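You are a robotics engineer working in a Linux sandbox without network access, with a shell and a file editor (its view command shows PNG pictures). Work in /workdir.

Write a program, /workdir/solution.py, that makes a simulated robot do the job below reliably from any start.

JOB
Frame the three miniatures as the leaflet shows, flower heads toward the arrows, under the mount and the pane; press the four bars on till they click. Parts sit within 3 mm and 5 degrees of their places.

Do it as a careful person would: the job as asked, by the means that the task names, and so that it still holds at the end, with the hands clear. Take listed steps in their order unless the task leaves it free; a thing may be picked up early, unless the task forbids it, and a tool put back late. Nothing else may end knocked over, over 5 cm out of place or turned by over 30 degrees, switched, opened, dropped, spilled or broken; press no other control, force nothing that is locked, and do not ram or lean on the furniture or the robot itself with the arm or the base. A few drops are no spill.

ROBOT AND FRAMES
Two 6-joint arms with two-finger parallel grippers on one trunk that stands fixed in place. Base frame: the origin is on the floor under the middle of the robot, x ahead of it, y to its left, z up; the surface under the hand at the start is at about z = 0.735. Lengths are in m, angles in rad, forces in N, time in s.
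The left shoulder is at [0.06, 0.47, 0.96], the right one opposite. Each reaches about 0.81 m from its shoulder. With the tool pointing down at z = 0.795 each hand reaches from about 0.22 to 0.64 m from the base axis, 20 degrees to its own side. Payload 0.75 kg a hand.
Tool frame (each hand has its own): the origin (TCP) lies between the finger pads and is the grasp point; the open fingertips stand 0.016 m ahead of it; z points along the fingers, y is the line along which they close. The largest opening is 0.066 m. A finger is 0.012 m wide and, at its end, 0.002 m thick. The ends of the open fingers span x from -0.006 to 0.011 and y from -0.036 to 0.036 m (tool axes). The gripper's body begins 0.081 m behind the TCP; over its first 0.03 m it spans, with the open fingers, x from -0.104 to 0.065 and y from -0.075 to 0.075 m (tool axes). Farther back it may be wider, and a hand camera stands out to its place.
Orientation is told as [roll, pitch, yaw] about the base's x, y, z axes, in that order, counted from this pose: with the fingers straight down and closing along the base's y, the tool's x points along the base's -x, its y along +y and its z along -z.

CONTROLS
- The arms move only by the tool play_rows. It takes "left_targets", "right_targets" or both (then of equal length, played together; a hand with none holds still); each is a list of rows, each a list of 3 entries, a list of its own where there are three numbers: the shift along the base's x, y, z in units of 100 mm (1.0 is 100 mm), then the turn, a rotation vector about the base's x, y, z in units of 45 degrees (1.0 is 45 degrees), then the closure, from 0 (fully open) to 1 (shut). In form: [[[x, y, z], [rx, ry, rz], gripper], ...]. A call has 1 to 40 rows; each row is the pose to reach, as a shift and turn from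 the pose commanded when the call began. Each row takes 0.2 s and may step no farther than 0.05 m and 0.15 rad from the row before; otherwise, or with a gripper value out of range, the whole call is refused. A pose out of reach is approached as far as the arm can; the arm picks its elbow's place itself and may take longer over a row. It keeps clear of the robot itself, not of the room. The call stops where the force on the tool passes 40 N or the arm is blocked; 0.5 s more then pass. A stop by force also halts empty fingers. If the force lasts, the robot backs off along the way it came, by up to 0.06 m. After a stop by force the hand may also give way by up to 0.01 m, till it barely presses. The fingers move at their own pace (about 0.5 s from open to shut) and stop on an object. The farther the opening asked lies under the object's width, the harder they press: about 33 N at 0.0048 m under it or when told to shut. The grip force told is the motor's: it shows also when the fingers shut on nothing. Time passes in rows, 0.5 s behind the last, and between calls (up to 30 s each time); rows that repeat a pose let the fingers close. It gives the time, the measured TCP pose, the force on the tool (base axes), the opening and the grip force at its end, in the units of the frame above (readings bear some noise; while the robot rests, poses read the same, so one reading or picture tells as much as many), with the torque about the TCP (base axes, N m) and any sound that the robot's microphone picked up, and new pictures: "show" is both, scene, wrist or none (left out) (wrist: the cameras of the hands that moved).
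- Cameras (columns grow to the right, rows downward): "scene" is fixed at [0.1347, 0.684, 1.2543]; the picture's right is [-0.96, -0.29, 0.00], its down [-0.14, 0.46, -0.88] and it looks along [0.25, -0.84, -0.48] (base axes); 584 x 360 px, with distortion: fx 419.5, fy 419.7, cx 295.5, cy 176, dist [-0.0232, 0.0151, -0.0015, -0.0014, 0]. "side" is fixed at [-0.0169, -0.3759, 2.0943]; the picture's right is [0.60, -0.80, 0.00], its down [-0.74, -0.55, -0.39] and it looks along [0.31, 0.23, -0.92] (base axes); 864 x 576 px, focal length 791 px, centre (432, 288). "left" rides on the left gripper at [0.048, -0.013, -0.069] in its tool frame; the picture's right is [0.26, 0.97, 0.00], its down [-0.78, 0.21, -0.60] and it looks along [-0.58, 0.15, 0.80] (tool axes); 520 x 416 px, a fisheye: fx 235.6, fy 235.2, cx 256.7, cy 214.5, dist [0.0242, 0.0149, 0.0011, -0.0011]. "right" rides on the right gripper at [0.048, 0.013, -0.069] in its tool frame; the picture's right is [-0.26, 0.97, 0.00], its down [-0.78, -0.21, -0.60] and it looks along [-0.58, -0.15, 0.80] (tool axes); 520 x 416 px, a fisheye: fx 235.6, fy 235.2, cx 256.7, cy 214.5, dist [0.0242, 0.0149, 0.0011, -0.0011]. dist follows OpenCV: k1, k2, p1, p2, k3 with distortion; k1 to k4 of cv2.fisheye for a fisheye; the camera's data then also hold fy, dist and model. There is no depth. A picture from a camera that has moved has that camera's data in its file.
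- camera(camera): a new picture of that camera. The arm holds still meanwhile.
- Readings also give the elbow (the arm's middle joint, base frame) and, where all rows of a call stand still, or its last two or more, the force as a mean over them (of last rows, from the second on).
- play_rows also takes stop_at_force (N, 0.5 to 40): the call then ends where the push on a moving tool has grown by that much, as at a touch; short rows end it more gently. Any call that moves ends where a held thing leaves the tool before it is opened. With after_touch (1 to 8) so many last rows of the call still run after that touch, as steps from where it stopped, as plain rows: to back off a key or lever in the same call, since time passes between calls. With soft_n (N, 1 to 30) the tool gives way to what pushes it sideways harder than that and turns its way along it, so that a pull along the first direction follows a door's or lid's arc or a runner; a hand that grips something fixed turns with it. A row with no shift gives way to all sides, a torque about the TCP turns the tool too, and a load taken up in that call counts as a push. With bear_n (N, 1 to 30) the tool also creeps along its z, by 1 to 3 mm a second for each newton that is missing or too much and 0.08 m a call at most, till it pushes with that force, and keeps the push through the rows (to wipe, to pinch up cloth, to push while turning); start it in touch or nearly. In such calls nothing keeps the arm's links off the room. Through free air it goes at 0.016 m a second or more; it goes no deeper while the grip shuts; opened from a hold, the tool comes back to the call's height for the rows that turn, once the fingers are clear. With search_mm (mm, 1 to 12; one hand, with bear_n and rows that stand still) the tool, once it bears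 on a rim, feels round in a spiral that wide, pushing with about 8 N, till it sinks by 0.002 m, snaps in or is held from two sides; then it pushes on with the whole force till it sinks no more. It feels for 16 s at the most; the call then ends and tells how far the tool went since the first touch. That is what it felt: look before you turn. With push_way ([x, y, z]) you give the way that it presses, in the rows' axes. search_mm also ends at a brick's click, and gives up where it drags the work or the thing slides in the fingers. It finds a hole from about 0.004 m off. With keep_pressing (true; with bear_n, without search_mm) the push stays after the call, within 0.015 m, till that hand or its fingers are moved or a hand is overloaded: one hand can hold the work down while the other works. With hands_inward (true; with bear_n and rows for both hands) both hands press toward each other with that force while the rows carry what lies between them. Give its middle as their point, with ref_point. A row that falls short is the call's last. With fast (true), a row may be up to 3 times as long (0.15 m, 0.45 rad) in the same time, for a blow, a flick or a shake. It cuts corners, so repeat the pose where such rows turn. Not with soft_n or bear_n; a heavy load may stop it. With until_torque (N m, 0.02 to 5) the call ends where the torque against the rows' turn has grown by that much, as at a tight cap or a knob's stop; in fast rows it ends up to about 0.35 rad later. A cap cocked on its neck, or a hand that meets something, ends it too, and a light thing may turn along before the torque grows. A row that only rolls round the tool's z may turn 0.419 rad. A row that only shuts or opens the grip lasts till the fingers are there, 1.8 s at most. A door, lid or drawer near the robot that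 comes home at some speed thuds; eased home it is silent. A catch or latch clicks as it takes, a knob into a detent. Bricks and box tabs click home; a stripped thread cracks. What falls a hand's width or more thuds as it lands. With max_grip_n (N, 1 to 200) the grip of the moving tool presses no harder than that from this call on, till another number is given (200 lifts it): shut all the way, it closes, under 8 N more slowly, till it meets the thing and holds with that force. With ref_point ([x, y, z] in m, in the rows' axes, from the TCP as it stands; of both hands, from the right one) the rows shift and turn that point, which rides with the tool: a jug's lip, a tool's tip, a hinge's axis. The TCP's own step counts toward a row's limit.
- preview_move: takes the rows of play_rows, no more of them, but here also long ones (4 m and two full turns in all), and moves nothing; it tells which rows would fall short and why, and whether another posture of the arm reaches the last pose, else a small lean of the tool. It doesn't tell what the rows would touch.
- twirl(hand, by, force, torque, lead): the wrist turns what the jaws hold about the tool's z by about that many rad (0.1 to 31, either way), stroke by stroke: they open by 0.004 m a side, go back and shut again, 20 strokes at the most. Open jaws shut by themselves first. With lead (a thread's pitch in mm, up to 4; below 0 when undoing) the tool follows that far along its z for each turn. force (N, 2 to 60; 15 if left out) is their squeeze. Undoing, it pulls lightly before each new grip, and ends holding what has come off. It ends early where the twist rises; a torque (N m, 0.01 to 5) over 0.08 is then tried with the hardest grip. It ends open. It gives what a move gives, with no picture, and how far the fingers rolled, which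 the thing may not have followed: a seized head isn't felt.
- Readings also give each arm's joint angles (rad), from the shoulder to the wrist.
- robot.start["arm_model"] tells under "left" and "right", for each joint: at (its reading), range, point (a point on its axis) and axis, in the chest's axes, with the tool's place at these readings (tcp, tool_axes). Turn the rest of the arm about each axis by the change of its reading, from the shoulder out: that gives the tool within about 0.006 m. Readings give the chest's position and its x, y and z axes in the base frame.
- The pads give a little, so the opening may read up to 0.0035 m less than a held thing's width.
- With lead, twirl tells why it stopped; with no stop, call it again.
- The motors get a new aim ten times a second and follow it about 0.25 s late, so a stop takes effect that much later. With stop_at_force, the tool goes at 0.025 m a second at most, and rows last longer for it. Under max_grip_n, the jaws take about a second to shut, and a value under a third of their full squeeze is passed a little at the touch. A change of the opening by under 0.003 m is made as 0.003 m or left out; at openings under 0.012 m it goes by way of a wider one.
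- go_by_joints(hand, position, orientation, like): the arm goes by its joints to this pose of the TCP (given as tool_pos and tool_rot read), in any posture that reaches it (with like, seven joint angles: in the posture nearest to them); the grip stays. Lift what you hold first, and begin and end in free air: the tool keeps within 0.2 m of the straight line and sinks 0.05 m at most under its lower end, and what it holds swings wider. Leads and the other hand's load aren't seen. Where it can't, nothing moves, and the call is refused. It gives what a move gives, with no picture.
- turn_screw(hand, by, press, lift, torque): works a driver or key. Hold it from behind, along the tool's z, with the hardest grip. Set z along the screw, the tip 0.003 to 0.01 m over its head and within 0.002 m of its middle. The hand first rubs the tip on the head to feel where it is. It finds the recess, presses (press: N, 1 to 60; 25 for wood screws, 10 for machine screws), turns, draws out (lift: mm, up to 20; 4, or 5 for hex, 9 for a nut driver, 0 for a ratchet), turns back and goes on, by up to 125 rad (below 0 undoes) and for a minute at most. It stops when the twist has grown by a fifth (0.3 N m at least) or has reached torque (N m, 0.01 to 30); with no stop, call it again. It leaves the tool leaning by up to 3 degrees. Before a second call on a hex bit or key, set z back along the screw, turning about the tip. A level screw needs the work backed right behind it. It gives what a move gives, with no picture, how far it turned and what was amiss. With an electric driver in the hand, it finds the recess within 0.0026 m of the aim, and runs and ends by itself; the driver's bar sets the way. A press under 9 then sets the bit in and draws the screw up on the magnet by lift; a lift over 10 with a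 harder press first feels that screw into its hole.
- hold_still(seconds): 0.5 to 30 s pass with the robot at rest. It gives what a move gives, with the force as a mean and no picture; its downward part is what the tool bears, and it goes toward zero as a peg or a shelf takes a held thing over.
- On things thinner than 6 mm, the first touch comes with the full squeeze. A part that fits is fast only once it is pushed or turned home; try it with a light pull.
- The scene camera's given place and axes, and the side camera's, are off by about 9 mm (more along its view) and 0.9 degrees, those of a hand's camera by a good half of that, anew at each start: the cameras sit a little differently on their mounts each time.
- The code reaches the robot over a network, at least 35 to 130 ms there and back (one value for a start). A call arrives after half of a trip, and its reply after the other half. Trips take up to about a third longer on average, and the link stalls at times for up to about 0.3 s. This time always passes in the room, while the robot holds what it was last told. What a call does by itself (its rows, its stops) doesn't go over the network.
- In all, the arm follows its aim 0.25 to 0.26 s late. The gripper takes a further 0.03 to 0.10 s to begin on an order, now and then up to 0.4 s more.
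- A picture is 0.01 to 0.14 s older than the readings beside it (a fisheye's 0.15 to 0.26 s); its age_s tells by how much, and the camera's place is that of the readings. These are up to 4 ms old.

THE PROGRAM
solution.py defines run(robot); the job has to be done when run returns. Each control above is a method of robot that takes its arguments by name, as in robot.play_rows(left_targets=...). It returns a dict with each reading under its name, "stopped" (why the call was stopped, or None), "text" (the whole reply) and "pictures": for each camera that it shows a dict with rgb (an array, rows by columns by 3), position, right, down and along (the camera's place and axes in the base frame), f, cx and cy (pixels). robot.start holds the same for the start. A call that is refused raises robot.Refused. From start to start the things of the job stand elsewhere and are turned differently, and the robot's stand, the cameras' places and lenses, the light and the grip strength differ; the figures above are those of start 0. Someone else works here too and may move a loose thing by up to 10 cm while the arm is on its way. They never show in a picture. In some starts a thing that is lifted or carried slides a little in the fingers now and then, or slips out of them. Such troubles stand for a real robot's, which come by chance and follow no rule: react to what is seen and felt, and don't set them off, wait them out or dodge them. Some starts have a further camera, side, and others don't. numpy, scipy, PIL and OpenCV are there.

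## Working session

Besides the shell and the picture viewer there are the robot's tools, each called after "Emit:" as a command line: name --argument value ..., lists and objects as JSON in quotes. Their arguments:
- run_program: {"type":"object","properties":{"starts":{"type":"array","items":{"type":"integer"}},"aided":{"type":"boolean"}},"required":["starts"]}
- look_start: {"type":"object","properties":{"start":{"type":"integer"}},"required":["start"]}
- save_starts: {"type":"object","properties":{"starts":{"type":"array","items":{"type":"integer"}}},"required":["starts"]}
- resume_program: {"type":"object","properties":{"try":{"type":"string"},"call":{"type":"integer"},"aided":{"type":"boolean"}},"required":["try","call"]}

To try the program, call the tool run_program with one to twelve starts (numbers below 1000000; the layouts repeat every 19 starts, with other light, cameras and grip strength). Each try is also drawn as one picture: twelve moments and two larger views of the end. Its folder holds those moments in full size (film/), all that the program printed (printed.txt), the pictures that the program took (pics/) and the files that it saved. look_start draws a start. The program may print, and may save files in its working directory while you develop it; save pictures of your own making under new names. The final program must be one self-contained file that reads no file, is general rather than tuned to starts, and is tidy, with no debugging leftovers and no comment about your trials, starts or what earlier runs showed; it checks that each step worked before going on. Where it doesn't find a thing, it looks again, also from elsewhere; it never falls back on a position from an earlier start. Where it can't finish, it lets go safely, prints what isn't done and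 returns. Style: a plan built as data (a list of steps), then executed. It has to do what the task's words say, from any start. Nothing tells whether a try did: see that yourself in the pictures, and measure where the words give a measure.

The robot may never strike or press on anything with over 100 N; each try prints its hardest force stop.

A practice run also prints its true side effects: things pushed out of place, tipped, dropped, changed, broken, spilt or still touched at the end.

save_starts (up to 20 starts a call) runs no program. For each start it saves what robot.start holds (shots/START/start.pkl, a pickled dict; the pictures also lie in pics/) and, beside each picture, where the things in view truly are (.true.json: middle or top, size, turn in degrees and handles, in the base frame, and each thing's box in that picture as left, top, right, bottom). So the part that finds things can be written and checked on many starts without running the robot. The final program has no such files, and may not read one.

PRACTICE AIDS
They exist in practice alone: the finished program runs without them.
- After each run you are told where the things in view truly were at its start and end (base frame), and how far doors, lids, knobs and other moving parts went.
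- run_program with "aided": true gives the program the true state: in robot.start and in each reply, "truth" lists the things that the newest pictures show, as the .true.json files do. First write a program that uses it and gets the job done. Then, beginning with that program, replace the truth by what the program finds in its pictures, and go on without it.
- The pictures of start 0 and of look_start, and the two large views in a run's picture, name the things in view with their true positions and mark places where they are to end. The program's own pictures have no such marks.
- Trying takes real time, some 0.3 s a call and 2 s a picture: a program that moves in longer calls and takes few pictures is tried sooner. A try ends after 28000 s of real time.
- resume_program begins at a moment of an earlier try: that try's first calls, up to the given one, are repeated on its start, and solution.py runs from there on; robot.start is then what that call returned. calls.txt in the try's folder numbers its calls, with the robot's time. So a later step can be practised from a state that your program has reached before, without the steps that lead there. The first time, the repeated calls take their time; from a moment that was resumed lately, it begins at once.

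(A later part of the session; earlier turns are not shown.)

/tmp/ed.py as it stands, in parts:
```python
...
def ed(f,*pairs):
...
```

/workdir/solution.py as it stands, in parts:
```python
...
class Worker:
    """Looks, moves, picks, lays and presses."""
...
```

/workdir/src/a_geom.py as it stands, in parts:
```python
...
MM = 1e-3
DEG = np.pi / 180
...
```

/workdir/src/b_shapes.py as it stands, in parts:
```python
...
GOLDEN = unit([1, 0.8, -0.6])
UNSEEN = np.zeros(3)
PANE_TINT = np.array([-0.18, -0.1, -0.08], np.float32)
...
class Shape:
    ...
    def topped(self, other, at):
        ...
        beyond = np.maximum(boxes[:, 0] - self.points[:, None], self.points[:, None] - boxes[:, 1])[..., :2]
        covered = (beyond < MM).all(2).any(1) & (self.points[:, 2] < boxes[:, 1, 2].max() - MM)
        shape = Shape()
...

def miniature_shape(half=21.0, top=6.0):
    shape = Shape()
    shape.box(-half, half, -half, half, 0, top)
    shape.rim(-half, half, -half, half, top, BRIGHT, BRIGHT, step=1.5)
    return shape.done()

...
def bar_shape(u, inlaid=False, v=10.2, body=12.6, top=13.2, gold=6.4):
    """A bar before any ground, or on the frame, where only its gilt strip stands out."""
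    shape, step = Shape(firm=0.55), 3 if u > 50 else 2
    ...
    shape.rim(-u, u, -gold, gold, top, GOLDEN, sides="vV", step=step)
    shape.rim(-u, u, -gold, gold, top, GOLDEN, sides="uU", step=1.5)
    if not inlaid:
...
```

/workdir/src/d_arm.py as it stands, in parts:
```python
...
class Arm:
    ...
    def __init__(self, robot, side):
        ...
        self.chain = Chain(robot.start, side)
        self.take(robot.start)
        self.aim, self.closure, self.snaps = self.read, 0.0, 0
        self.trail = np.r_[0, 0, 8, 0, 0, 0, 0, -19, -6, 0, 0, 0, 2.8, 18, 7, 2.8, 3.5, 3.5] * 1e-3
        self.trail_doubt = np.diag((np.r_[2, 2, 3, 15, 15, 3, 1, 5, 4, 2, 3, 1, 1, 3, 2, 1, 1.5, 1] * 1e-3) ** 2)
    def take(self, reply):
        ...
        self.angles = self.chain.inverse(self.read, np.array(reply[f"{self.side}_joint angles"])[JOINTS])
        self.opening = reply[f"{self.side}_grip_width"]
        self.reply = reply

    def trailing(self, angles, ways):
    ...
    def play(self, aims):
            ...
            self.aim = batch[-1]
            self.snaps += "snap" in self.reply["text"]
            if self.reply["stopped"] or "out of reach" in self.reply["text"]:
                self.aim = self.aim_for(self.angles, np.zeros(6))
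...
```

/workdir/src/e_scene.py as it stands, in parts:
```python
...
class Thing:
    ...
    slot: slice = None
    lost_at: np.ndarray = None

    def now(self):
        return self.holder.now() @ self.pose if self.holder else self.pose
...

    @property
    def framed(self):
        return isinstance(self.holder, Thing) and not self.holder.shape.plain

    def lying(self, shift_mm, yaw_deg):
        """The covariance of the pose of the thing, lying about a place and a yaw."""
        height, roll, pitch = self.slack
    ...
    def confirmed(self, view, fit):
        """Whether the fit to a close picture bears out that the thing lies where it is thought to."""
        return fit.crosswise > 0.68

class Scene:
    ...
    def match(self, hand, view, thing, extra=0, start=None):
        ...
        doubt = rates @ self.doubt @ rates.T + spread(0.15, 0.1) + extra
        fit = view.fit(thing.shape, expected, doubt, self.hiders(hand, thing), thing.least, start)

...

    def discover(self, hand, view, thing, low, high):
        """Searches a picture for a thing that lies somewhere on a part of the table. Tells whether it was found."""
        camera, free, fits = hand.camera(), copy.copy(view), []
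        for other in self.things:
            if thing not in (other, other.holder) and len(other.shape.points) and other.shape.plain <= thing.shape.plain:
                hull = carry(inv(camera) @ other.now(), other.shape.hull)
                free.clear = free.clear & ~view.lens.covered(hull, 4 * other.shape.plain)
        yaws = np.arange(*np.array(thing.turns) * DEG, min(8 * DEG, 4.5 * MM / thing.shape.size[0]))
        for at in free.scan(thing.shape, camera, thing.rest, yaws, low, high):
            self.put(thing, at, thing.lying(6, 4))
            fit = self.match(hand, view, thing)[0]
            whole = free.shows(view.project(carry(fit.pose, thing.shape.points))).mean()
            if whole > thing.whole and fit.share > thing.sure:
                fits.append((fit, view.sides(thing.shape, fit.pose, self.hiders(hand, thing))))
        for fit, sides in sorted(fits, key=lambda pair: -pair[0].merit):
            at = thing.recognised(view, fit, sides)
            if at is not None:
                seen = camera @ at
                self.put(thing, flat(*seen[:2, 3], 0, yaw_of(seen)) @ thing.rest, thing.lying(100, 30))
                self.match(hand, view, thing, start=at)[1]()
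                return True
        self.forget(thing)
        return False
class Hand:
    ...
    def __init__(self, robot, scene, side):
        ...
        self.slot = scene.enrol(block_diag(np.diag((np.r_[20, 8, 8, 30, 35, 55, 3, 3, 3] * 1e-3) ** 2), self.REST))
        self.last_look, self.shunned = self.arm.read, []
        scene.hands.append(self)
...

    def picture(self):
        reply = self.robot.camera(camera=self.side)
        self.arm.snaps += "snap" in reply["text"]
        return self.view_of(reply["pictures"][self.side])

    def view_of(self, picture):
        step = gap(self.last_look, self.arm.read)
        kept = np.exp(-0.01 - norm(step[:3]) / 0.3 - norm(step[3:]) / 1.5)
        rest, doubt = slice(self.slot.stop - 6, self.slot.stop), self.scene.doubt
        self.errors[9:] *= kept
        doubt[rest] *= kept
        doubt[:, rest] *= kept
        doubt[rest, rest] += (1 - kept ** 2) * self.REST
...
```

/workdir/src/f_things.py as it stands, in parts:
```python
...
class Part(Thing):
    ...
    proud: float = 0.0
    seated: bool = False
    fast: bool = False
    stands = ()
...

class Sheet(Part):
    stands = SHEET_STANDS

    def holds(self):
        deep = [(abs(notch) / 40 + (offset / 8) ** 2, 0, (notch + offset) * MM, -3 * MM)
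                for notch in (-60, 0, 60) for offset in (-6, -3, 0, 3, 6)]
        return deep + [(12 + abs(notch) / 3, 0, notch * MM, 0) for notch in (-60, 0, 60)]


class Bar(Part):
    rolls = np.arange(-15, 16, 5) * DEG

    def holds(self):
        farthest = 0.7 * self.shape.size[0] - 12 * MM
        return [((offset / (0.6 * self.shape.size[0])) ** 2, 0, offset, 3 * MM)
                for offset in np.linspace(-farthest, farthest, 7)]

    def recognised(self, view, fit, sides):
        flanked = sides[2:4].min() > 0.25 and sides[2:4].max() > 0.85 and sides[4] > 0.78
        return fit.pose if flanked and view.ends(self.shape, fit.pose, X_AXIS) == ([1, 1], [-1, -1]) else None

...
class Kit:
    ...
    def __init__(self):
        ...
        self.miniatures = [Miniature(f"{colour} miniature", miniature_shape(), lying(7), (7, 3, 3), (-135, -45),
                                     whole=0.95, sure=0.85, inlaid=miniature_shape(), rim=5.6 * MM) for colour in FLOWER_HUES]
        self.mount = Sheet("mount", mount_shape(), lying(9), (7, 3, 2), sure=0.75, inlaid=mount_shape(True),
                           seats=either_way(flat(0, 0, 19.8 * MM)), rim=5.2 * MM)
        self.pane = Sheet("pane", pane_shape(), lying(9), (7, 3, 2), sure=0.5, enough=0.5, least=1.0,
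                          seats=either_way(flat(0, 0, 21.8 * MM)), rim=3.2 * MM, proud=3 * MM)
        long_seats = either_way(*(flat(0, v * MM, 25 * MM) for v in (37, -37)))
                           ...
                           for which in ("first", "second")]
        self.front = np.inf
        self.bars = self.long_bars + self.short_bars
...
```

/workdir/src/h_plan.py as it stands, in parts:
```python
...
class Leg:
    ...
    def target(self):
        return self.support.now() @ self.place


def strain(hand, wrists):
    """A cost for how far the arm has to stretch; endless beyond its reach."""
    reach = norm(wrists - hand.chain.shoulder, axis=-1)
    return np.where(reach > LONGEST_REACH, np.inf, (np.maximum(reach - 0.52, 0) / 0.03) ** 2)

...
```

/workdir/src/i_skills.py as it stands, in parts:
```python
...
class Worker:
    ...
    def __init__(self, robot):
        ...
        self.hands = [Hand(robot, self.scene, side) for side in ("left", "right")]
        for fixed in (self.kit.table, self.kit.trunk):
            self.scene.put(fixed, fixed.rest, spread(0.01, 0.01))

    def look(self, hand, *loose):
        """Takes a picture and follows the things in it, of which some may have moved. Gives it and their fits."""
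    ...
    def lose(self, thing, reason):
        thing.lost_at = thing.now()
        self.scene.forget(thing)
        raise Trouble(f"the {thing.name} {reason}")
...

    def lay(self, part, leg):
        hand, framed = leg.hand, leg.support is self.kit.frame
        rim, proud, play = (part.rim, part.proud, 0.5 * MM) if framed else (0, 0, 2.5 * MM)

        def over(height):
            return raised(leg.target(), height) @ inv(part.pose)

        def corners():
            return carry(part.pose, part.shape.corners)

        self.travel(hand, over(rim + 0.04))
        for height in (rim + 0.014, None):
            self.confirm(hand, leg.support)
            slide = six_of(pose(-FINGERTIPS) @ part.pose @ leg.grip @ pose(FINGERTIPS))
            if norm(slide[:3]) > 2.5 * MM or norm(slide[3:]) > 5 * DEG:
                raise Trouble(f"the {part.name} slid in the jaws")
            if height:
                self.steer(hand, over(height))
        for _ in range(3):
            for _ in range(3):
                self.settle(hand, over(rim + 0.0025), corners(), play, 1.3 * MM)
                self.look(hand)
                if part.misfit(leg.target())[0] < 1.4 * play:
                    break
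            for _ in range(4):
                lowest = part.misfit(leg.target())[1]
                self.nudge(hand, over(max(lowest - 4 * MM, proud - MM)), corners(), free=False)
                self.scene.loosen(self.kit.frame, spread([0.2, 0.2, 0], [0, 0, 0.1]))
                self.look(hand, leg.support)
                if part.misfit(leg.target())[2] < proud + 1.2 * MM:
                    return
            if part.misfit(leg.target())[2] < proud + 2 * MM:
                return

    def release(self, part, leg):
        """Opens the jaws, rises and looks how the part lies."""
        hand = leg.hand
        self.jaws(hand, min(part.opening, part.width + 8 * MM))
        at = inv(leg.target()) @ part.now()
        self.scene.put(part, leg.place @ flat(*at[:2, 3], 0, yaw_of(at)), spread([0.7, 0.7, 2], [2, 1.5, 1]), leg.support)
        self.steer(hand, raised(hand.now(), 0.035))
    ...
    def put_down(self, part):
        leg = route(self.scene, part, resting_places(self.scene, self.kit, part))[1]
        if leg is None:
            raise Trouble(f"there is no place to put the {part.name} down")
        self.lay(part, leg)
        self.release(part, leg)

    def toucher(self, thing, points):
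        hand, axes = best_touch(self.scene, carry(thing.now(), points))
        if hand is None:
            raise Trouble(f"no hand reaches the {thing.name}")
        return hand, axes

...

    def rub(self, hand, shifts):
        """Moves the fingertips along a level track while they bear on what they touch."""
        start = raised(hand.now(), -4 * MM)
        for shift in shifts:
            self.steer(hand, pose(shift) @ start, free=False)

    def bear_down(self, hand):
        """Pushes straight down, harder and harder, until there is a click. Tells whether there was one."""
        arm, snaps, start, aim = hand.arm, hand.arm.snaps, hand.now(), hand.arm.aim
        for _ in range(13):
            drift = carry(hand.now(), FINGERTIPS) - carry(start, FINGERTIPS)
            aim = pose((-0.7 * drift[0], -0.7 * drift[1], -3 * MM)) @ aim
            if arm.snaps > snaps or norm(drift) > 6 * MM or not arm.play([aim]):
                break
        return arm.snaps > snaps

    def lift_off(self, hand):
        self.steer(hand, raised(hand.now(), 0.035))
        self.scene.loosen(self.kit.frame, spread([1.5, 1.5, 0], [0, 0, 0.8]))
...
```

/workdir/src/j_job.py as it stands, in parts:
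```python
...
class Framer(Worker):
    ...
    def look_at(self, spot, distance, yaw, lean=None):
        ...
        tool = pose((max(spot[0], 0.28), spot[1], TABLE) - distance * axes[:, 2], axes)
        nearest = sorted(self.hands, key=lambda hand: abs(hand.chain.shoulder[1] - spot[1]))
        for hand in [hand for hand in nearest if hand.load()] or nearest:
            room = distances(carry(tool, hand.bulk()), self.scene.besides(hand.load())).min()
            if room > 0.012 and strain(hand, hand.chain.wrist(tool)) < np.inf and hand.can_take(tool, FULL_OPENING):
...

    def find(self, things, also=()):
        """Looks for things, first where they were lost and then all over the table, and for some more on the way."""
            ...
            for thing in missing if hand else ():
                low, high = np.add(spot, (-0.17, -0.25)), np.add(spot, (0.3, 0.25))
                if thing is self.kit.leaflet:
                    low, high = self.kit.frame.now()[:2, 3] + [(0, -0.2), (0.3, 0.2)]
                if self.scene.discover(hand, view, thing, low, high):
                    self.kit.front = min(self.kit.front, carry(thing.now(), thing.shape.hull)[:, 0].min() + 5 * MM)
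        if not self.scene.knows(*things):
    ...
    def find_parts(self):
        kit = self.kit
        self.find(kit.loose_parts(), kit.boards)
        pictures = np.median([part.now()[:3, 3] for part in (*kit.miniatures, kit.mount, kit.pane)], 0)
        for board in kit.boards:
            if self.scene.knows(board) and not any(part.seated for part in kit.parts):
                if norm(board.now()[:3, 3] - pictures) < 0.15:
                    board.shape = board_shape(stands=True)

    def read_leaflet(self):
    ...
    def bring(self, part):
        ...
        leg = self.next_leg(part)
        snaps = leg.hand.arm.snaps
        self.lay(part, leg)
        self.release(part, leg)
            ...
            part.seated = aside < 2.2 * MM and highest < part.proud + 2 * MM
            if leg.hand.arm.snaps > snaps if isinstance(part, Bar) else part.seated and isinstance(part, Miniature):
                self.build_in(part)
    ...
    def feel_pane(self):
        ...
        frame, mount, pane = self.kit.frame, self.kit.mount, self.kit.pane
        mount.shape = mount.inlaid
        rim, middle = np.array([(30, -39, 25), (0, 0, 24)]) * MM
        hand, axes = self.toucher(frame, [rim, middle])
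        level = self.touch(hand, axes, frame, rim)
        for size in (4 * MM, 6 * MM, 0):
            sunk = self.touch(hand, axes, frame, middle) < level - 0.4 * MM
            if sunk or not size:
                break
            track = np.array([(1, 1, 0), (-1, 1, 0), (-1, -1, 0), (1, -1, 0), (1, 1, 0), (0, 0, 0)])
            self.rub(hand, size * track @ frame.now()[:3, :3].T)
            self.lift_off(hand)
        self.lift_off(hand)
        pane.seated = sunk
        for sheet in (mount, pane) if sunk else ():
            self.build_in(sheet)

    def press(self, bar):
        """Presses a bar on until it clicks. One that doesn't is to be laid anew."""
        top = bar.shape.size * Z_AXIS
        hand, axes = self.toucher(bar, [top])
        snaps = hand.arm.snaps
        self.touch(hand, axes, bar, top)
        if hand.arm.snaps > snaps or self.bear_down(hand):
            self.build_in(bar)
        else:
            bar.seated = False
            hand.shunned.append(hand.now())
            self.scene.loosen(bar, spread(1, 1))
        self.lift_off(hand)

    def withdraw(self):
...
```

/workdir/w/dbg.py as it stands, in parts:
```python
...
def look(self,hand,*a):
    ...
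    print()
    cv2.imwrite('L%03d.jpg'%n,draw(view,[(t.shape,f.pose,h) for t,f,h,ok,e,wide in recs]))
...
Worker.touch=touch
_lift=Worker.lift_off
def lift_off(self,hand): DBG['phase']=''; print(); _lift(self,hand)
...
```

```bash
cd /workdir; grep -A1 -E 'TRUTH green window' runs/013_start45/log.txt | grep -v '^--' | sed 's/  */ /g' | cut -c1-170 | head -14; w/sec.sh 013_start45 '== lay mount' 40 1 150 | grep -E 'part|==|lay the' | sed 's/ w 58.8//; s/held \[[^]]*\] \[[^]]*\]//' | head -30; sed -n 111p runs/013_start41/log.txt
```

```text
 TRUTH green window mount [473. 77. 756.] 85.0 0
 L146 t=473 c376 n0 frame:220/1.00 mountW:141/0.68(1.6mm,1.0d) part [-0.1 -0.6 1. ] [0.3 0.9 0.6] F [ 2. -0.7 -7.2] w 66.0
 TRUTH green window mount [471. 70. 756.] 84.0 0
 TRUTH clear pane [470. 72. 758.] -97.0 0
 TRUTH green window mount [467. 65. 757.] 83.0 1
 TRUTH clear pane [466. 67. 759.] -98.0 1
 TRUTH green window mount [395. -3. 756.] 79.0 0
 TRUTH clear pane [395. -2. 758.] -101.0 0
 TRUTH green window mount [357. -32. 756.] 80.0 0
 TRUTH clear pane [357. -32. 758.] -100.0 0
 TRUTH green window mount [354. -28. 771.] 80.0 7
 TRUTH clear pane [354. -27. 774.] -100.0 7
 TRUTH green window mount [541. 67. 794.] 84.0 3
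 TRUTH clear pane [541. 68. 796.] -96.0 3
== lay mount left grip [8.2 0.1 12.5] lean 15 roll 0 on frame from [459.3 376.8 777.8] to [477.4 84.4 755.2]
 L134 c348 n0 mount=:212/0.87 frame:210/0.82x0.72 part [1. -0.9 42.7] [0.2 -0.1 0.1] Fz 4. w 58.9
 L135 c350 n0 mount=:196/0.80 frame:191/0.75x0.51 part [0.1 -0.5 19.9] [0. -0.1 0.1] Fz 4.9 w 58.9
lay the mount in: the frame is not where it was
== lay mount left grip [8.2 0.1 12.5] lean 15 roll 0 on frame from [411.3 197.6 947.1] to [477.3 84.3 754.9]
 L141 c362 n0 mount=:188/0.77 frame:188/0.80x0.73 part [1.4 2.9 40.4] [0.1 -0.3 -0.3] Fz 4.1 w 58.9
 L142 c364 n0 mount=:215/0.88 frame:206/0.81x0.63 part [0.3 -0.9 19.8] [-0.1 -0.3 0.1] Fz 2.8 w 58.9
 L143 c369 n4 mount=:184/0.75 frame:142/0.83 part [-0.2 -0.2 7.6] [-0.2 -0.1 -0.] Fz -5.6 w 58.9
 L144 c371 n1 mount=:128/0.62 frame:164/0.95 part [-0.3 0.5 2.5] [-0. -0. 0.2] Fz 4.1 w 58.9
 L145 c373 n1 mount:126/0.56x0.76 frame:178/0.94  part [-0.4 -0.2 0.5] [-0.2 -0. 0.6] Fz 6.2 w 58.9
 L146 c376 n0 frame:220/1.00 mountW:141/0.68(1.6mm,1.0d) part [-0.1 -0.6 1.] [0.3 0.9 0.6] Fz -7.2 w 66.0
== pick mount left grip [7.8 0. 12.8] lean 15 roll 0 on frame from [477.6 84.2 756.] to [477. 84.4 755.1]
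== lay mount left grip [8.6 0. 12.8] lean 16 roll -1 on frame from [476.6 84.5 784.2] to [476.9 84.7 755.2]
 L154 c393 n0 mount=:186/0.91 frame:189/0.83x0.76 part [-0.8 1.2 44.9] [-0.2 0. -0.] Fz 4.5 w 58.9
 L155 c395 n0 mount=:183/0.86x0.80 frame:195/0.76x0.53 part [-0.1 0.6 18.8] [-0. 0. -0.4] Fz 3.8 w 58.9
 L156 c403 n7 mount=:184/0.87 frame:135/0.77 part [-0.2 -0.2 7.6] [-0.1 -0.1 0.1] Fz -1.7 w 58.9
 L157 c405 n1 mount=:179/0.86 frameW:161/0.78x0.50(1.0mm,0.2d) part [-0.3 -1.8 6.3] [-0.4 0.3 0.] Fz 5.2 w 58.9
 L158 c407 n1 mount=:179/0.85 frame:155/0.83x0.57 part [-0.2 -1.5 5.4] [-0.3 0.3 -0.2] Fz 4.9 w 58.9
 L159 c409 n1 mount:184/0.87 frame:156/0.85x0.61  part [-0.2 -1.6 5.5] [0.2 -0. -0.1] Fz 6.7 w 58.9
 L160 c411 n1 mount:182/0.89 frame:157/0.77x0.47  part [-0.8 -1.9 5.3] [0.1 -0. -0.] Fz 3.4 w 58.9
 L161 c416 n4 mount=:185/0.91 frame:128/0.72  part [-0.3 0.1 8.1] [0.1 0.2 -0.1] Fz -0.6 w 58.9
 L162 c418 n1 mount=:182/0.90 frame:163/0.88x0.69  part [0.1 -1.6 5.1] [-0.5 0.1 -0.2] Fz 5.1 w 58.9
 L163 c420 n1 mount=:180/0.89 frame:157/0.85x0.62  part [0.2 -1.7 4.9] [-0.5 0.1 -0.2] Fz 7.3 w 58.9
 L164 c422 n1 mount=:183/0.91 frame:158/0.86x0.63  part [0.2 -1.7 4.8] [-0.5 0.2 -0.1] Fz 8.4 w 58.9
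 L165 c424 n1 mount=:181/0.89 frame:157/0.85x0.60  part [0.2 -1.7 4.8] [-0.5 0.2 -0.1] Fz 9.5 w 58.9
 L166 c428 n3 mount=:185/0.91 frame:128/0.73  part [0.3 -0.5 7.3] [0.1 0. 0.1] Fz -2.9 w 58.9
   >> c127 stopped in row 5 (right hand): the held thing left the tool; the commanded pose is now the measured one
```

```bash
cd /workdir/w; python3 mont.py /tmp/a.png 1 1.0 crop=60,0,1000,720 ../runs/013_start45/L155.jpg
```

```text
(no output)
```

View /tmp/a.png

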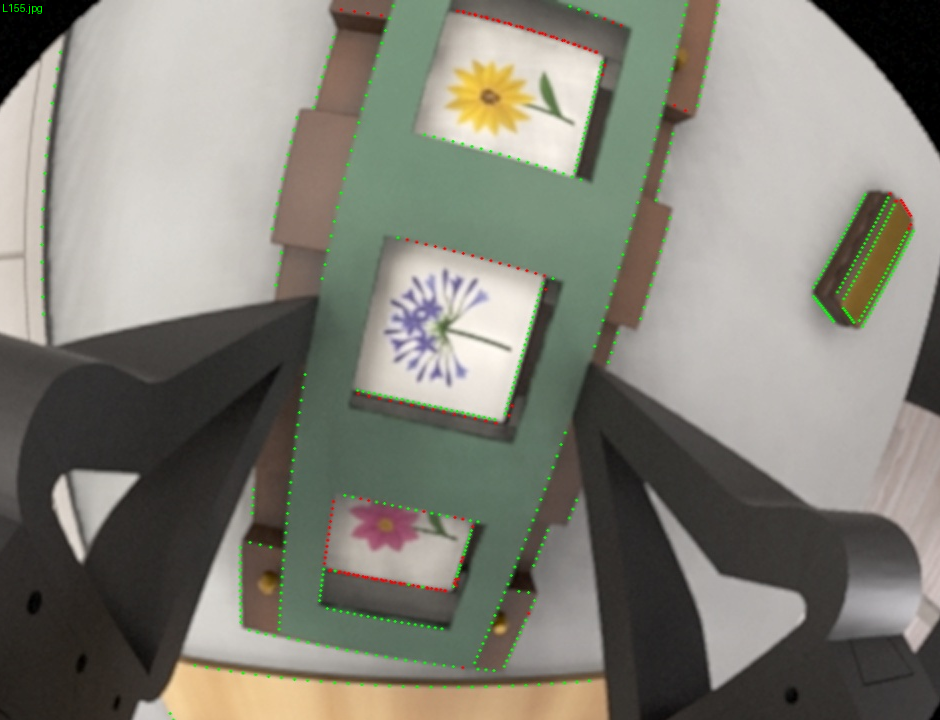

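```bash
cd /workdir; rm -rf w/old3; cp -r src w/old3; cat w/ed.py; cat > /tmp/e1.py <<'E'
import sys; sys.path.insert(0,'/workdir/w')
from ed import ed
ed('b_shapes',
'UNSEEN = np.zeros(3)','GILT_END = unit([0.25, 0.5, -1])\nUNSEEN = np.zeros(3)',
'boxes[:, 1, 2].max() - MM)','boxes[:, 1, 2].max())',
'''def miniature_shape(half=21.0, top=6.0):
    shape = Shape()
    shape.box(-half, half, -half, half, 0, top)
    shape.rim(-half, half, -half, half, top, BRIGHT, BRIGHT, step=1.5)
''','''def miniature_shape(inlaid=False, half=21.0, top=6.0):
    """A miniature on its own, or in its pocket, where it is too loose to tell the frame's place."""
    shape = Shape()
    shape.box(-half, half, -half, half, 0, top)
    if not inlaid:
        shape.rim(-half, half, -half, half, top, BRIGHT, BRIGHT, step=1.5)
''',
'top, GOLDEN, sides="uU"','top, GILT_END, sides="uU"',
'"""A bar before any ground, or on the frame, where only its gilt strip stands out."""','"""A bar before a light ground, or before the frame, where only its gilt strip stands out."""')
ed('d_arm',
'''        self.opening = reply[f"{self.side}_grip_width"]
''','''        self.opening = reply[f"{self.side}_grip_width"]
        self.snaps += "snap" in reply["text"]
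''',
'''        self.take(robot.start)
        self.aim, self.closure, self.snaps = self.read, 0.0, 0
''','''        self.closure, self.snaps = 0.0, 0
        self.take(robot.start)
        self.aim = self.read
''',
'''            self.snaps += "snap" in self.reply["text"]
''','')
ed('e_scene',
'''    def lying(self, shift_mm''','''    @property
    def sought(self):
        """The shape that is looked for in pictures."""
        return self.shape

    def lying(self, shift_mm''',
'fit.crosswise > 0.68','fit.crosswise > 0.5',
'fit = view.fit(thing.shape, expected','fit = view.fit(thing.sought, expected',
'''    def discover(self, hand, view, thing, low, high):
        """Searches a picture for a thing that lies somewhere on a part of the table. Tells whether it was found."""
        camera, free, fits = hand.camera(), copy.copy(view), []
        for other in self.things:
            if thing not in (other, other.holder) and len(other.shape.points) and other.shape.plain <= thing.shape.plain:
                hull = carry(inv(camera) @ other.now(), other.shape.hull)
                free.clear = free.clear & ~view.lens.covered(hull, 4 * other.shape.plain)
        yaws = np.arange(*np.array(thing.turns) * DEG, min(8 * DEG, 4.5 * MM / thing.shape.size[0]))
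        for at in free.scan(thing.shape, camera, thing.rest, yaws, low, high):
            self.put(thing, at, thing.lying(6, 4))
            fit = self.match(hand, view, thing)[0]
            whole = free.shows(view.project(carry(fit.pose, thing.shape.points))).mean()
            if whole > thing.whole and fit.share > thing.sure:
                fits.append((fit, view.sides(thing.shape, fit.pose, self.hiders(hand, thing))))
        for fit, sides in sorted(fits, key=lambda pair: -pair[0].merit):
            at = thing.recognised(view, fit, sides)
            if at is not None:
                seen = camera @ at
                self.put(thing, flat(*seen[:2, 3], 0, yaw_of(seen)) @ thing.rest, thing.lying(100, 30))
                self.match(hand, view, thing, start=at)[1]()
                return True
''','''    def discover(self, hand, view, thing, low, high, masked, frame=None):
        """Searches a picture for a thing that lies on a part of the table, or on the frame. Tells whether it was found."""
        camera, free, fits, thing.holder = hand.camera(), copy.copy(view), [], frame
        rest, into = (flat(0, 0, TABLE + 23 * MM), inv(frame.now())) if frame else (thing.rest, np.eye(4))
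        for other in masked:
            if thing not in (other, other.holder) and len(other.shape.points) and other.shape.plain <= thing.shape.plain:
                hull = carry(inv(camera) @ other.now(), other.shape.hull)
                free.clear = free.clear & ~view.lens.covered(hull, 4 * other.shape.plain)
        yaws = np.arange(*np.array(thing.turns) * DEG, min(8 * DEG, 4.5 * MM / thing.shape.size[0]))
        for at in free.scan(thing.sought, camera, rest, yaws, low, high):
            self.put(thing, into @ at, thing.lying(6, 4), frame)
            fit = self.match(hand, view, thing)[0]
            whole = free.shows(view.project(carry(fit.pose, thing.sought.points))).mean()
            if whole > thing.whole and fit.share > thing.sure:
                fits.append((fit, view.sides(thing.sought, fit.pose, self.hiders(hand, thing))))
        for fit, sides in sorted(fits, key=lambda pair: -pair[0].merit):
            at = thing.recognised(view, fit, sides)
            if at is not None:
                seen = camera @ at
                self.put(thing, into @ flat(*seen[:2, 3], 0, yaw_of(seen)) @ rest, thing.lying(100, 30), frame)
                self.match(hand, view, thing, start=at)[1]()
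                return True
''',
'self.last_look, self.shunned = self.arm.read, []','self.last_look, self.camera_gap, self.shunned = self.arm.read, np.zeros(3), []',
'''    def picture(self):
        reply = self.robot.camera(camera=self.side)
        self.arm.snaps += "snap" in reply["text"]
        return self.view_of(reply["pictures"][self.side])
''','''    def picture(self):
        """Takes a picture: anew, and with new readings, if the arm seems to have crept since it was last read."""
        for _ in range(3):
            reply, last_gap = self.robot.camera(camera=self.side), self.camera_gap
            picture = reply["pictures"][self.side]
            self.arm.snaps += "snap" in reply["text"]
            self.camera_gap = gap(self.arm.read @ self.lens.nominal, camera_pose(picture))[:3]
            if norm(self.camera_gap - last_gap) < 0.5 * MM:
                break
            self.arm.take(self.robot.hold_still(seconds=0.5))
        return self.view_of(picture)
''')
ed('f_things',
'''class Sheet(Part):
    stands = SHEET_STANDS

    def holds(self):
        deep = [(abs(notch) / 40 + (offset / 8) ** 2, 0, (notch + offset) * MM, -3 * MM)
''','''class Sheet(Part):
    stands = SHEET_STANDS

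    @property
    def sought(self):
        return self.inlaid if self.inlaid and self.seated else self.shape

    def holds(self):
        """The fingertips reach below it: below the pane only so far that it is inside the rim when they meet the mount."""
        deep = [(abs(notch) / 40 + (offset / 8) ** 2, 0, (notch + offset) * MM, -(self.proud or 3 * MM))
''',
'''    rolls = np.arange(-15, 16, 5) * DEG
''','''    rolls = np.arange(-15, 16, 5) * DEG

    @property
    def sought(self):
        return self.inlaid if self.framed or isinstance(self.holder, Hand) else self.shape
''',
'view.ends(self.shape, fit.pose, X_AXIS) == ([1, 1], [-1, -1])','view.ends(self.sought, fit.pose, X_AXIS) == ([1, 1], [-1, -1])',
'inlaid=miniature_shape(), rim','inlaid=miniature_shape(True), rim',
'sure=0.75, inlaid=mount_shape(True),\n                           seats','sure=0.75, enough=0.5,\n                           inlaid=mount_shape(True), seats',
'rim=3.2 * MM, proud=3 * MM','rim=3.2 * MM, proud=2 * MM')
ed('h_plan',
'''        return self.support.now() @ self.place
''','''        return self.support.now() @ self.place

    def slid(self, part):
        """Whether the held part has left this grip."""
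        slide = six_of(pose(-FINGERTIPS) @ part.pose @ self.grip @ pose(FINGERTIPS))
        return norm(slide[:3]) > 2.5 * MM or norm(slide[3:]) > 5 * DEG
''')
s=open('/workdir/src/i_skills.py').read()
a=s.index('    def lay(self'); b=s.index('    def toucher')
s=s[:a]+'''    def lay(self, part, leg):
        """Carries a held part over its place and lowers it, with a new aim each time that it lands on the rim."""
        hand, framed = leg.hand, leg.support is self.kit.frame
        rim, play = (part.rim, 0.5 * MM) if framed else (0, 2.5 * MM)

        def over(height, along=0):
            return raised(leg.target() @ pose(along * X_AXIS), height) @ inv(part.pose)

        def check_grip():
            if leg.slid(part):
                raise Trouble(f"the {part.name} slid in the jaws")

        self.travel(hand, over(rim + 0.04))
        self.confirm(hand, leg.support)
        check_grip()
        self.steer(hand, over(rim + 0.014))
        self.confirm(hand, leg.support)
        for along in np.array([0, 0, 0, 0.6, -0.6, 0, 1, -1]) * MM:
            for _ in range(3):
                check_grip()
                self.settle(hand, over(rim + 0.0025, along), carry(part.pose, part.shape.corners), play, 1.3 * MM)
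                self.look(hand)
                if part.misfit(leg.target() @ pose(along * X_AXIS))[0] < 1.4 * play:
                    break
            if self.lower(part, leg, partial(over, along=along), rim, part.proud if framed else MM, play):
                return True
        return False

    def lower(self, part, leg, over, rim, proud, play):
        """Lowers a part in short steps. Tells whether it is down, or at least too deep inside the rim to be lifted."""
        for count in range(10):
            height = max(part.misfit(leg.target())[1] - 3 * MM, proud - MM)
            self.nudge(leg.hand, over(height), carry(part.pose, part.shape.corners), free=False)
            self.scene.loosen(self.kit.frame, spread([0.2, 0.2, 0], [0, 0, 0.1]))
            self.look(leg.hand, leg.support)
            aside, lowest, highest = part.misfit(leg.target())
            inside = (lowest + highest) / 2 < rim - 1.8 * MM and rim > proud + 2 * MM
            if highest < proud + 1.3 * MM and (inside or aside < 1.5 * play):
                return True
            if leg.slid(part) or (count >= 2 and not inside):
                break
        return inside

    def release(self, part, leg):
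        """Opens the jaws, rises and looks how the part lies."""
        hand = leg.hand
        self.jaws(hand, min(part.opening, part.width + 8 * MM))
        at = inv(leg.target()) @ part.now()
        self.scene.put(part, leg.place @ flat(*at[:2, 3], 0, yaw_of(at)), spread([0.7, 0.7, 1.5], [1.5, 1, 1]), leg.support)
        part.seated, part.lost_at = part.framed, None
        self.steer(hand, raised(hand.now(), 0.035))
        self.confirm(hand, part)
        aside, _, highest = part.misfit(leg.target())
        part.seated = part.framed and (part.shape.glassy or (aside < 2.2 * MM and highest < part.proud + 3.3 * MM))

    def put_down(self, part):
        for places in (resting_places, free_places):
            leg = route(self.scene, part, places(self.scene, self.kit, part))[1]
            if leg:
                self.lay(part, leg)
                return self.release(part, leg)
        raise Trouble(f"there is no place to put the {part.name} down")

    def let_go(self, hand):
        """Lowers what the hand holds onto whatever is beneath it, and opens the jaws."""
        part, drops = hand.load(), np.arange(0, 0.4, 2 * MM)
        points = carry_all(np.array([raised(hand.now(), -drop) for drop in drops]),
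                           np.vstack([hand.bulk(), carry(part.pose, part.shape.points)]))
        drop = drops[(distances(points, self.scene.besides(part)).min(1) < 2 * MM).argmax()]
        hand.arm.follow(joint_path(hand, line(hand.now(), raised(hand.now(), -drop)), hand.arm.angles), free=False)
        self.jaws(hand, part.opening)
        self.scene.put(part, part.now(), part.lying(5, 3))

'''+s[b:]
a=s.index('    def rub(self'); b=s.index('    def bear_down')
s=s[:a]+'''    def rub(self, hand, shifts):
        """Moves the fingertips along a level track while they bear on what they touch, leading them where they lag."""
        start = hand.now()
        for shift in shifts:
            goal, lead = pose(shift) @ start, -3 * MM * Z_AXIS
            for _ in range(3):
                self.steer(hand, pose(lead) @ goal, free=False)
                lag = gap(hand.now(), goal)[:3] * (1, 1, 0)
                if norm(lag) < MM:
                    break
                lead = lead + lag.clip(-3 * MM, 3 * MM)

    def rub_about(self, hand, size):
        """Rubs to and fro across and along the frame, so that a part that lies on a rim drops in."""
        track = np.array([(0, 1, 0), (0, -1, 0), (0, 0, 0), (1, 0, 0), (-1, 0, 0), (0, 0, 0)])
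        self.rub(hand, size * track @ self.kit.frame.now()[:3, :3].T)

'''+s[b:]
s=s.replace('''        thing.lost_at = thing.now()
''','''        thing.lost_at, thing.seated = thing.now(), False
''')
open('/workdir/src/i_skills.py','w').write(s)
ed('e_scene','    lost_at: np.ndarray = None\n','    lost_at: np.ndarray = None\n    seated: bool = False\n')
ed('f_things','    seated: bool = False\n','')
ed('j_job',
'''        nearest = sorted(self.hands, key=lambda hand: abs(hand.chain.shoulder[1] - spot[1]))
        for hand in [hand for hand in nearest if hand.load()] or nearest:
''','''        for hand in sorted(self.hands, key=lambda hand: (bool(hand.load()), abs(hand.chain.shoulder[1] - spot[1]))):
''',
'''                low, high = np.add(spot, (-0.17, -0.25)), np.add(spot, (0.3, 0.25))
                if thing is self.kit.leaflet:
                    low, high = self.kit.frame.now()[:2, 3] + [(0, -0.2), (0.3, 0.2)]
                if self.scene.discover(hand, view, thing, low, high):
                    self.kit.front''','''                if self.search(hand, view, thing, spot):
                    self.kit.front''',
'''    def find(self, things''','''    def search(self, hand, view, thing, spot):
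        """Searches a picture: for the leaflet behind the frame, and for a part that was lost also on the frame."""
        frame, discover = self.kit.frame, partial(self.scene.discover, hand, view, thing)
        if thing is self.kit.leaflet:
            return discover(*(frame.now()[:2, 3] + [(0, -0.2), (0.3, 0.2)]), self.scene.things)
        if discover(np.add(spot, (-0.17, -0.25)), np.add(spot, (0.3, 0.25)), self.scene.things):
            return True
        alike = [bar for bar in self.kit.bars if bar.seated and isinstance(thing, Bar)]
        return (isinstance(thing, Part) and thing.lost_at is not None and self.scene.knows(frame)
                and discover(frame.now()[:2, 3] - 0.13, frame.now()[:2, 3] + 0.13, alike, frame))

    def find(self, things''',
'''        if leg is None:
            raise Trouble(f"there is no way''','''        if leg is None:
            self.find(self.kit.boards)
            self.furnish_board()
            raise Trouble(f"there is no way''',
'''        self.lay(part, leg)
        self.release(part, leg)
        if part.framed:
            aside, _, highest = part.misfit(leg.target())
            part.seated = aside < 2.2 * MM and highest < part.proud + 2 * MM
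            if leg.hand.arm.snaps > snaps if isinstance(part, Bar) else part.seated and isinstance(part, Miniature):
                self.build_in(part)
''','''        try:
            stuck = not self.lay(part, leg) and leg.support is self.kit.frame
        except Trouble:
            if part in self.scene.things or part.misfit(leg.target())[0] > 10 * MM:
                raise
            stuck = False
        if stuck:
            self.put_down(part)
            raise Trouble(f"the {part.name} does not go in from this grip")
        self.release(part, leg)
        if leg.hand.arm.snaps > snaps if isinstance(part, Bar) else part.seated and isinstance(part, Miniature):
            self.build_in(part)
''',
'''        kit = self.kit
        self.find(kit.loose_parts(), kit.boards)
        pictures = np.median([part.now()[:3, 3] for part in (*kit.miniatures, kit.mount, kit.pane)], 0)
        for board in kit.boards:
            if self.scene.knows(board) and not any(part.seated for part in kit.parts):
                if norm(board.now()[:3, 3] - pictures) < 0.15:
                    board.shape = board_shape(stands=True)
''','''        self.find(self.kit.loose_parts(), self.kit.boards)
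        self.furnish_board()

    def furnish_board(self):
        """Gives the board on which the pictures lay at first its stands."""
        kit = self.kit
        if kit.pictures_spot is None:
            kit.pictures_spot = np.median([part.now()[:3, 3] for part in (*kit.miniatures, kit.mount, kit.pane)], 0)
        for board in kit.boards:
            if self.scene.knows(board) and norm(board.now()[:3, 3] - kit.pictures_spot) < 0.15:
                board.shape = board_shape(stands=True)
''',
'''        mount.shape = mount.inlaid
''','',
'''        for size in (4 * MM, 6 * MM, 0):
            sunk = self.touch(hand, axes, frame, middle) < level - 0.4 * MM
            if sunk or not size:
                break
            track = np.array([(1, 1, 0), (-1, 1, 0), (-1, -1, 0), (1, -1, 0), (1, 1, 0), (0, 0, 0)])
            self.rub(hand, size * track @ frame.now()[:3, :3].T)
            self.lift_off(hand)
        self.lift_off(hand)
        pane.seated = sunk
        for sheet in (mount, pane) if sunk else ():
            self.build_in(sheet)
''','''        for size in np.array([3, 5, 8, 0]) * MM:
            depth = level - self.touch(hand, axes, frame, middle)
            if depth > 0.4 * MM or not size:
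                break
            self.rub_about(hand, size)
            self.lift_off(hand)
        self.lift_off(hand)
        if depth > 3.2 * MM:
            self.lose(pane, "is not in the frame")
        if depth <= 0.4 * MM:
            pane.pose, pane.seated = raised(pane.pose, pane.rim + 21.8 * MM - pane.pose[2, 3]), False
            raise Trouble("the pane lies on the rim")
        self.build_in(mount)
        self.build_in(pane)
''',
'''        """Presses a bar on until it clicks. One that doesn't is to be laid anew."""
        top = bar.shape.size * Z_AXIS
        hand, axes = self.toucher(bar, [top])
        snaps = hand.arm.snaps
        self.touch(hand, axes, bar, top)
        if hand.arm.snaps > snaps or self.bear_down(hand):
            self.build_in(bar)
        else:
            bar.seated = False
            hand.shunned.append(hand.now())
            self.scene.loosen(bar, spread(1, 1))
        self.lift_off(hand)
''','''        """Presses a bar on until it clicks. While it doesn't, its ends are rubbed onto their pins; at last it is laid anew."""
        top, end = bar.shape.size * Z_AXIS, max(bar.shape.size[0] - 27 * MM, 0) * X_AXIS
        for loose_ends in ((), (top - end, top + end)):
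            for point in loose_ends:
                hand, axes = self.toucher(bar, [point])
                self.touch(hand, axes, bar, point)
                self.rub_about(hand, 2 * MM)
                self.lift_off(hand)
            hand, axes = self.toucher(bar, [top])
            self.touch(hand, axes, bar, top)
            if self.clicks() > self.clicks_counted or self.bear_down(hand):
                self.build_in(bar)
                return self.lift_off(hand)
            hand.shunned.append(hand.now())
            self.scene.loosen(bar, spread(1, 1))
            self.lift_off(hand)
        bar.seated = False
''',
'''            for _ in range(3):
                with suppress(Trouble, hand.robot.Refused):
                    if hand.load():
                        self.put_down(hand.load())
                    self.park(hand)
''','''            for last_try in (False, False, True, True):
                with suppress(Trouble, hand.robot.Refused):
                    if hand.load() and last_try:
                        self.let_go(hand)
                    elif hand.load():
                        self.put_down(hand.load())
                    self.park(hand)
''',
'''        snaps = leg.hand.arm.snaps
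        try:''','''        self.clicks_counted = self.clicks()
        try:''',
'if leg.hand.arm.snaps > snaps if isinstance(part, Bar) else part.seated and isinstance(part, Miniature):','if part.seated and isinstance(part, Miniature):')
ed('f_things','self.front = np.inf','self.front, self.pictures_spot = np.inf, None')
ed('i_skills','''        for fixed in (self.kit.table''','''        self.clicks_counted = 0
        for fixed in (self.kit.table''','''    def look(self, hand, *loose):''','''    def clicks(self):
        return sum(hand.arm.snaps for hand in self.hands)

    def look(self, hand, *loose):''')
E
python3 /tmp/e1.py && w/mk.sh && python3 -c "import solution"
```

```text
import sys
def ed(f,*pairs):
    p='/workdir/src/'+f+'.py' if '/' not in f else f; s=open(p).read()
    for a,b in zip(pairs[::2],pairs[1::2]):
        if s.count(a)!=1: print('!!',f,s.count(a),'matches:',a[:70]); continue
        s=s.replace(a,b)
    open(p,'w').write(s)
```

```bash
cd /workdir; cat > /tmp/e1.py <<'E'
import sys; sys.path.insert(0,'/workdir/w')
from ed import ed
ed('i_skills','if highest < proud + 1.3 * MM and (inside or aside < 1.5 * play):','if highest < proud + 1.3 * MM if inside else (highest < proud + 2.5 * MM and aside < 1.5 * play):')
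ed('/workdir/w/dbg.py','draw(view,[(t.shape,','draw(view,[(t.sought,',
"_lift=Worker.lift_off","""_lower=Worker.lower
def lower(self,*a): ok=_lower(self,*a); print('   ->lower',ok); return ok
Worker.lower=lower
_rub=Worker.rub
def rub(self,*a): print('   RUB',end=''); _rub(self,*a)
Worker.rub=rub
_lift=Worker.lift_off""")
E
python3 /tmp/e1.py; w/mk.sh w/dbg.py; python3 -c "
import ast;ast.parse(open('solution.py').read())"; rm -f log.txt
```

```text
(no output)
```

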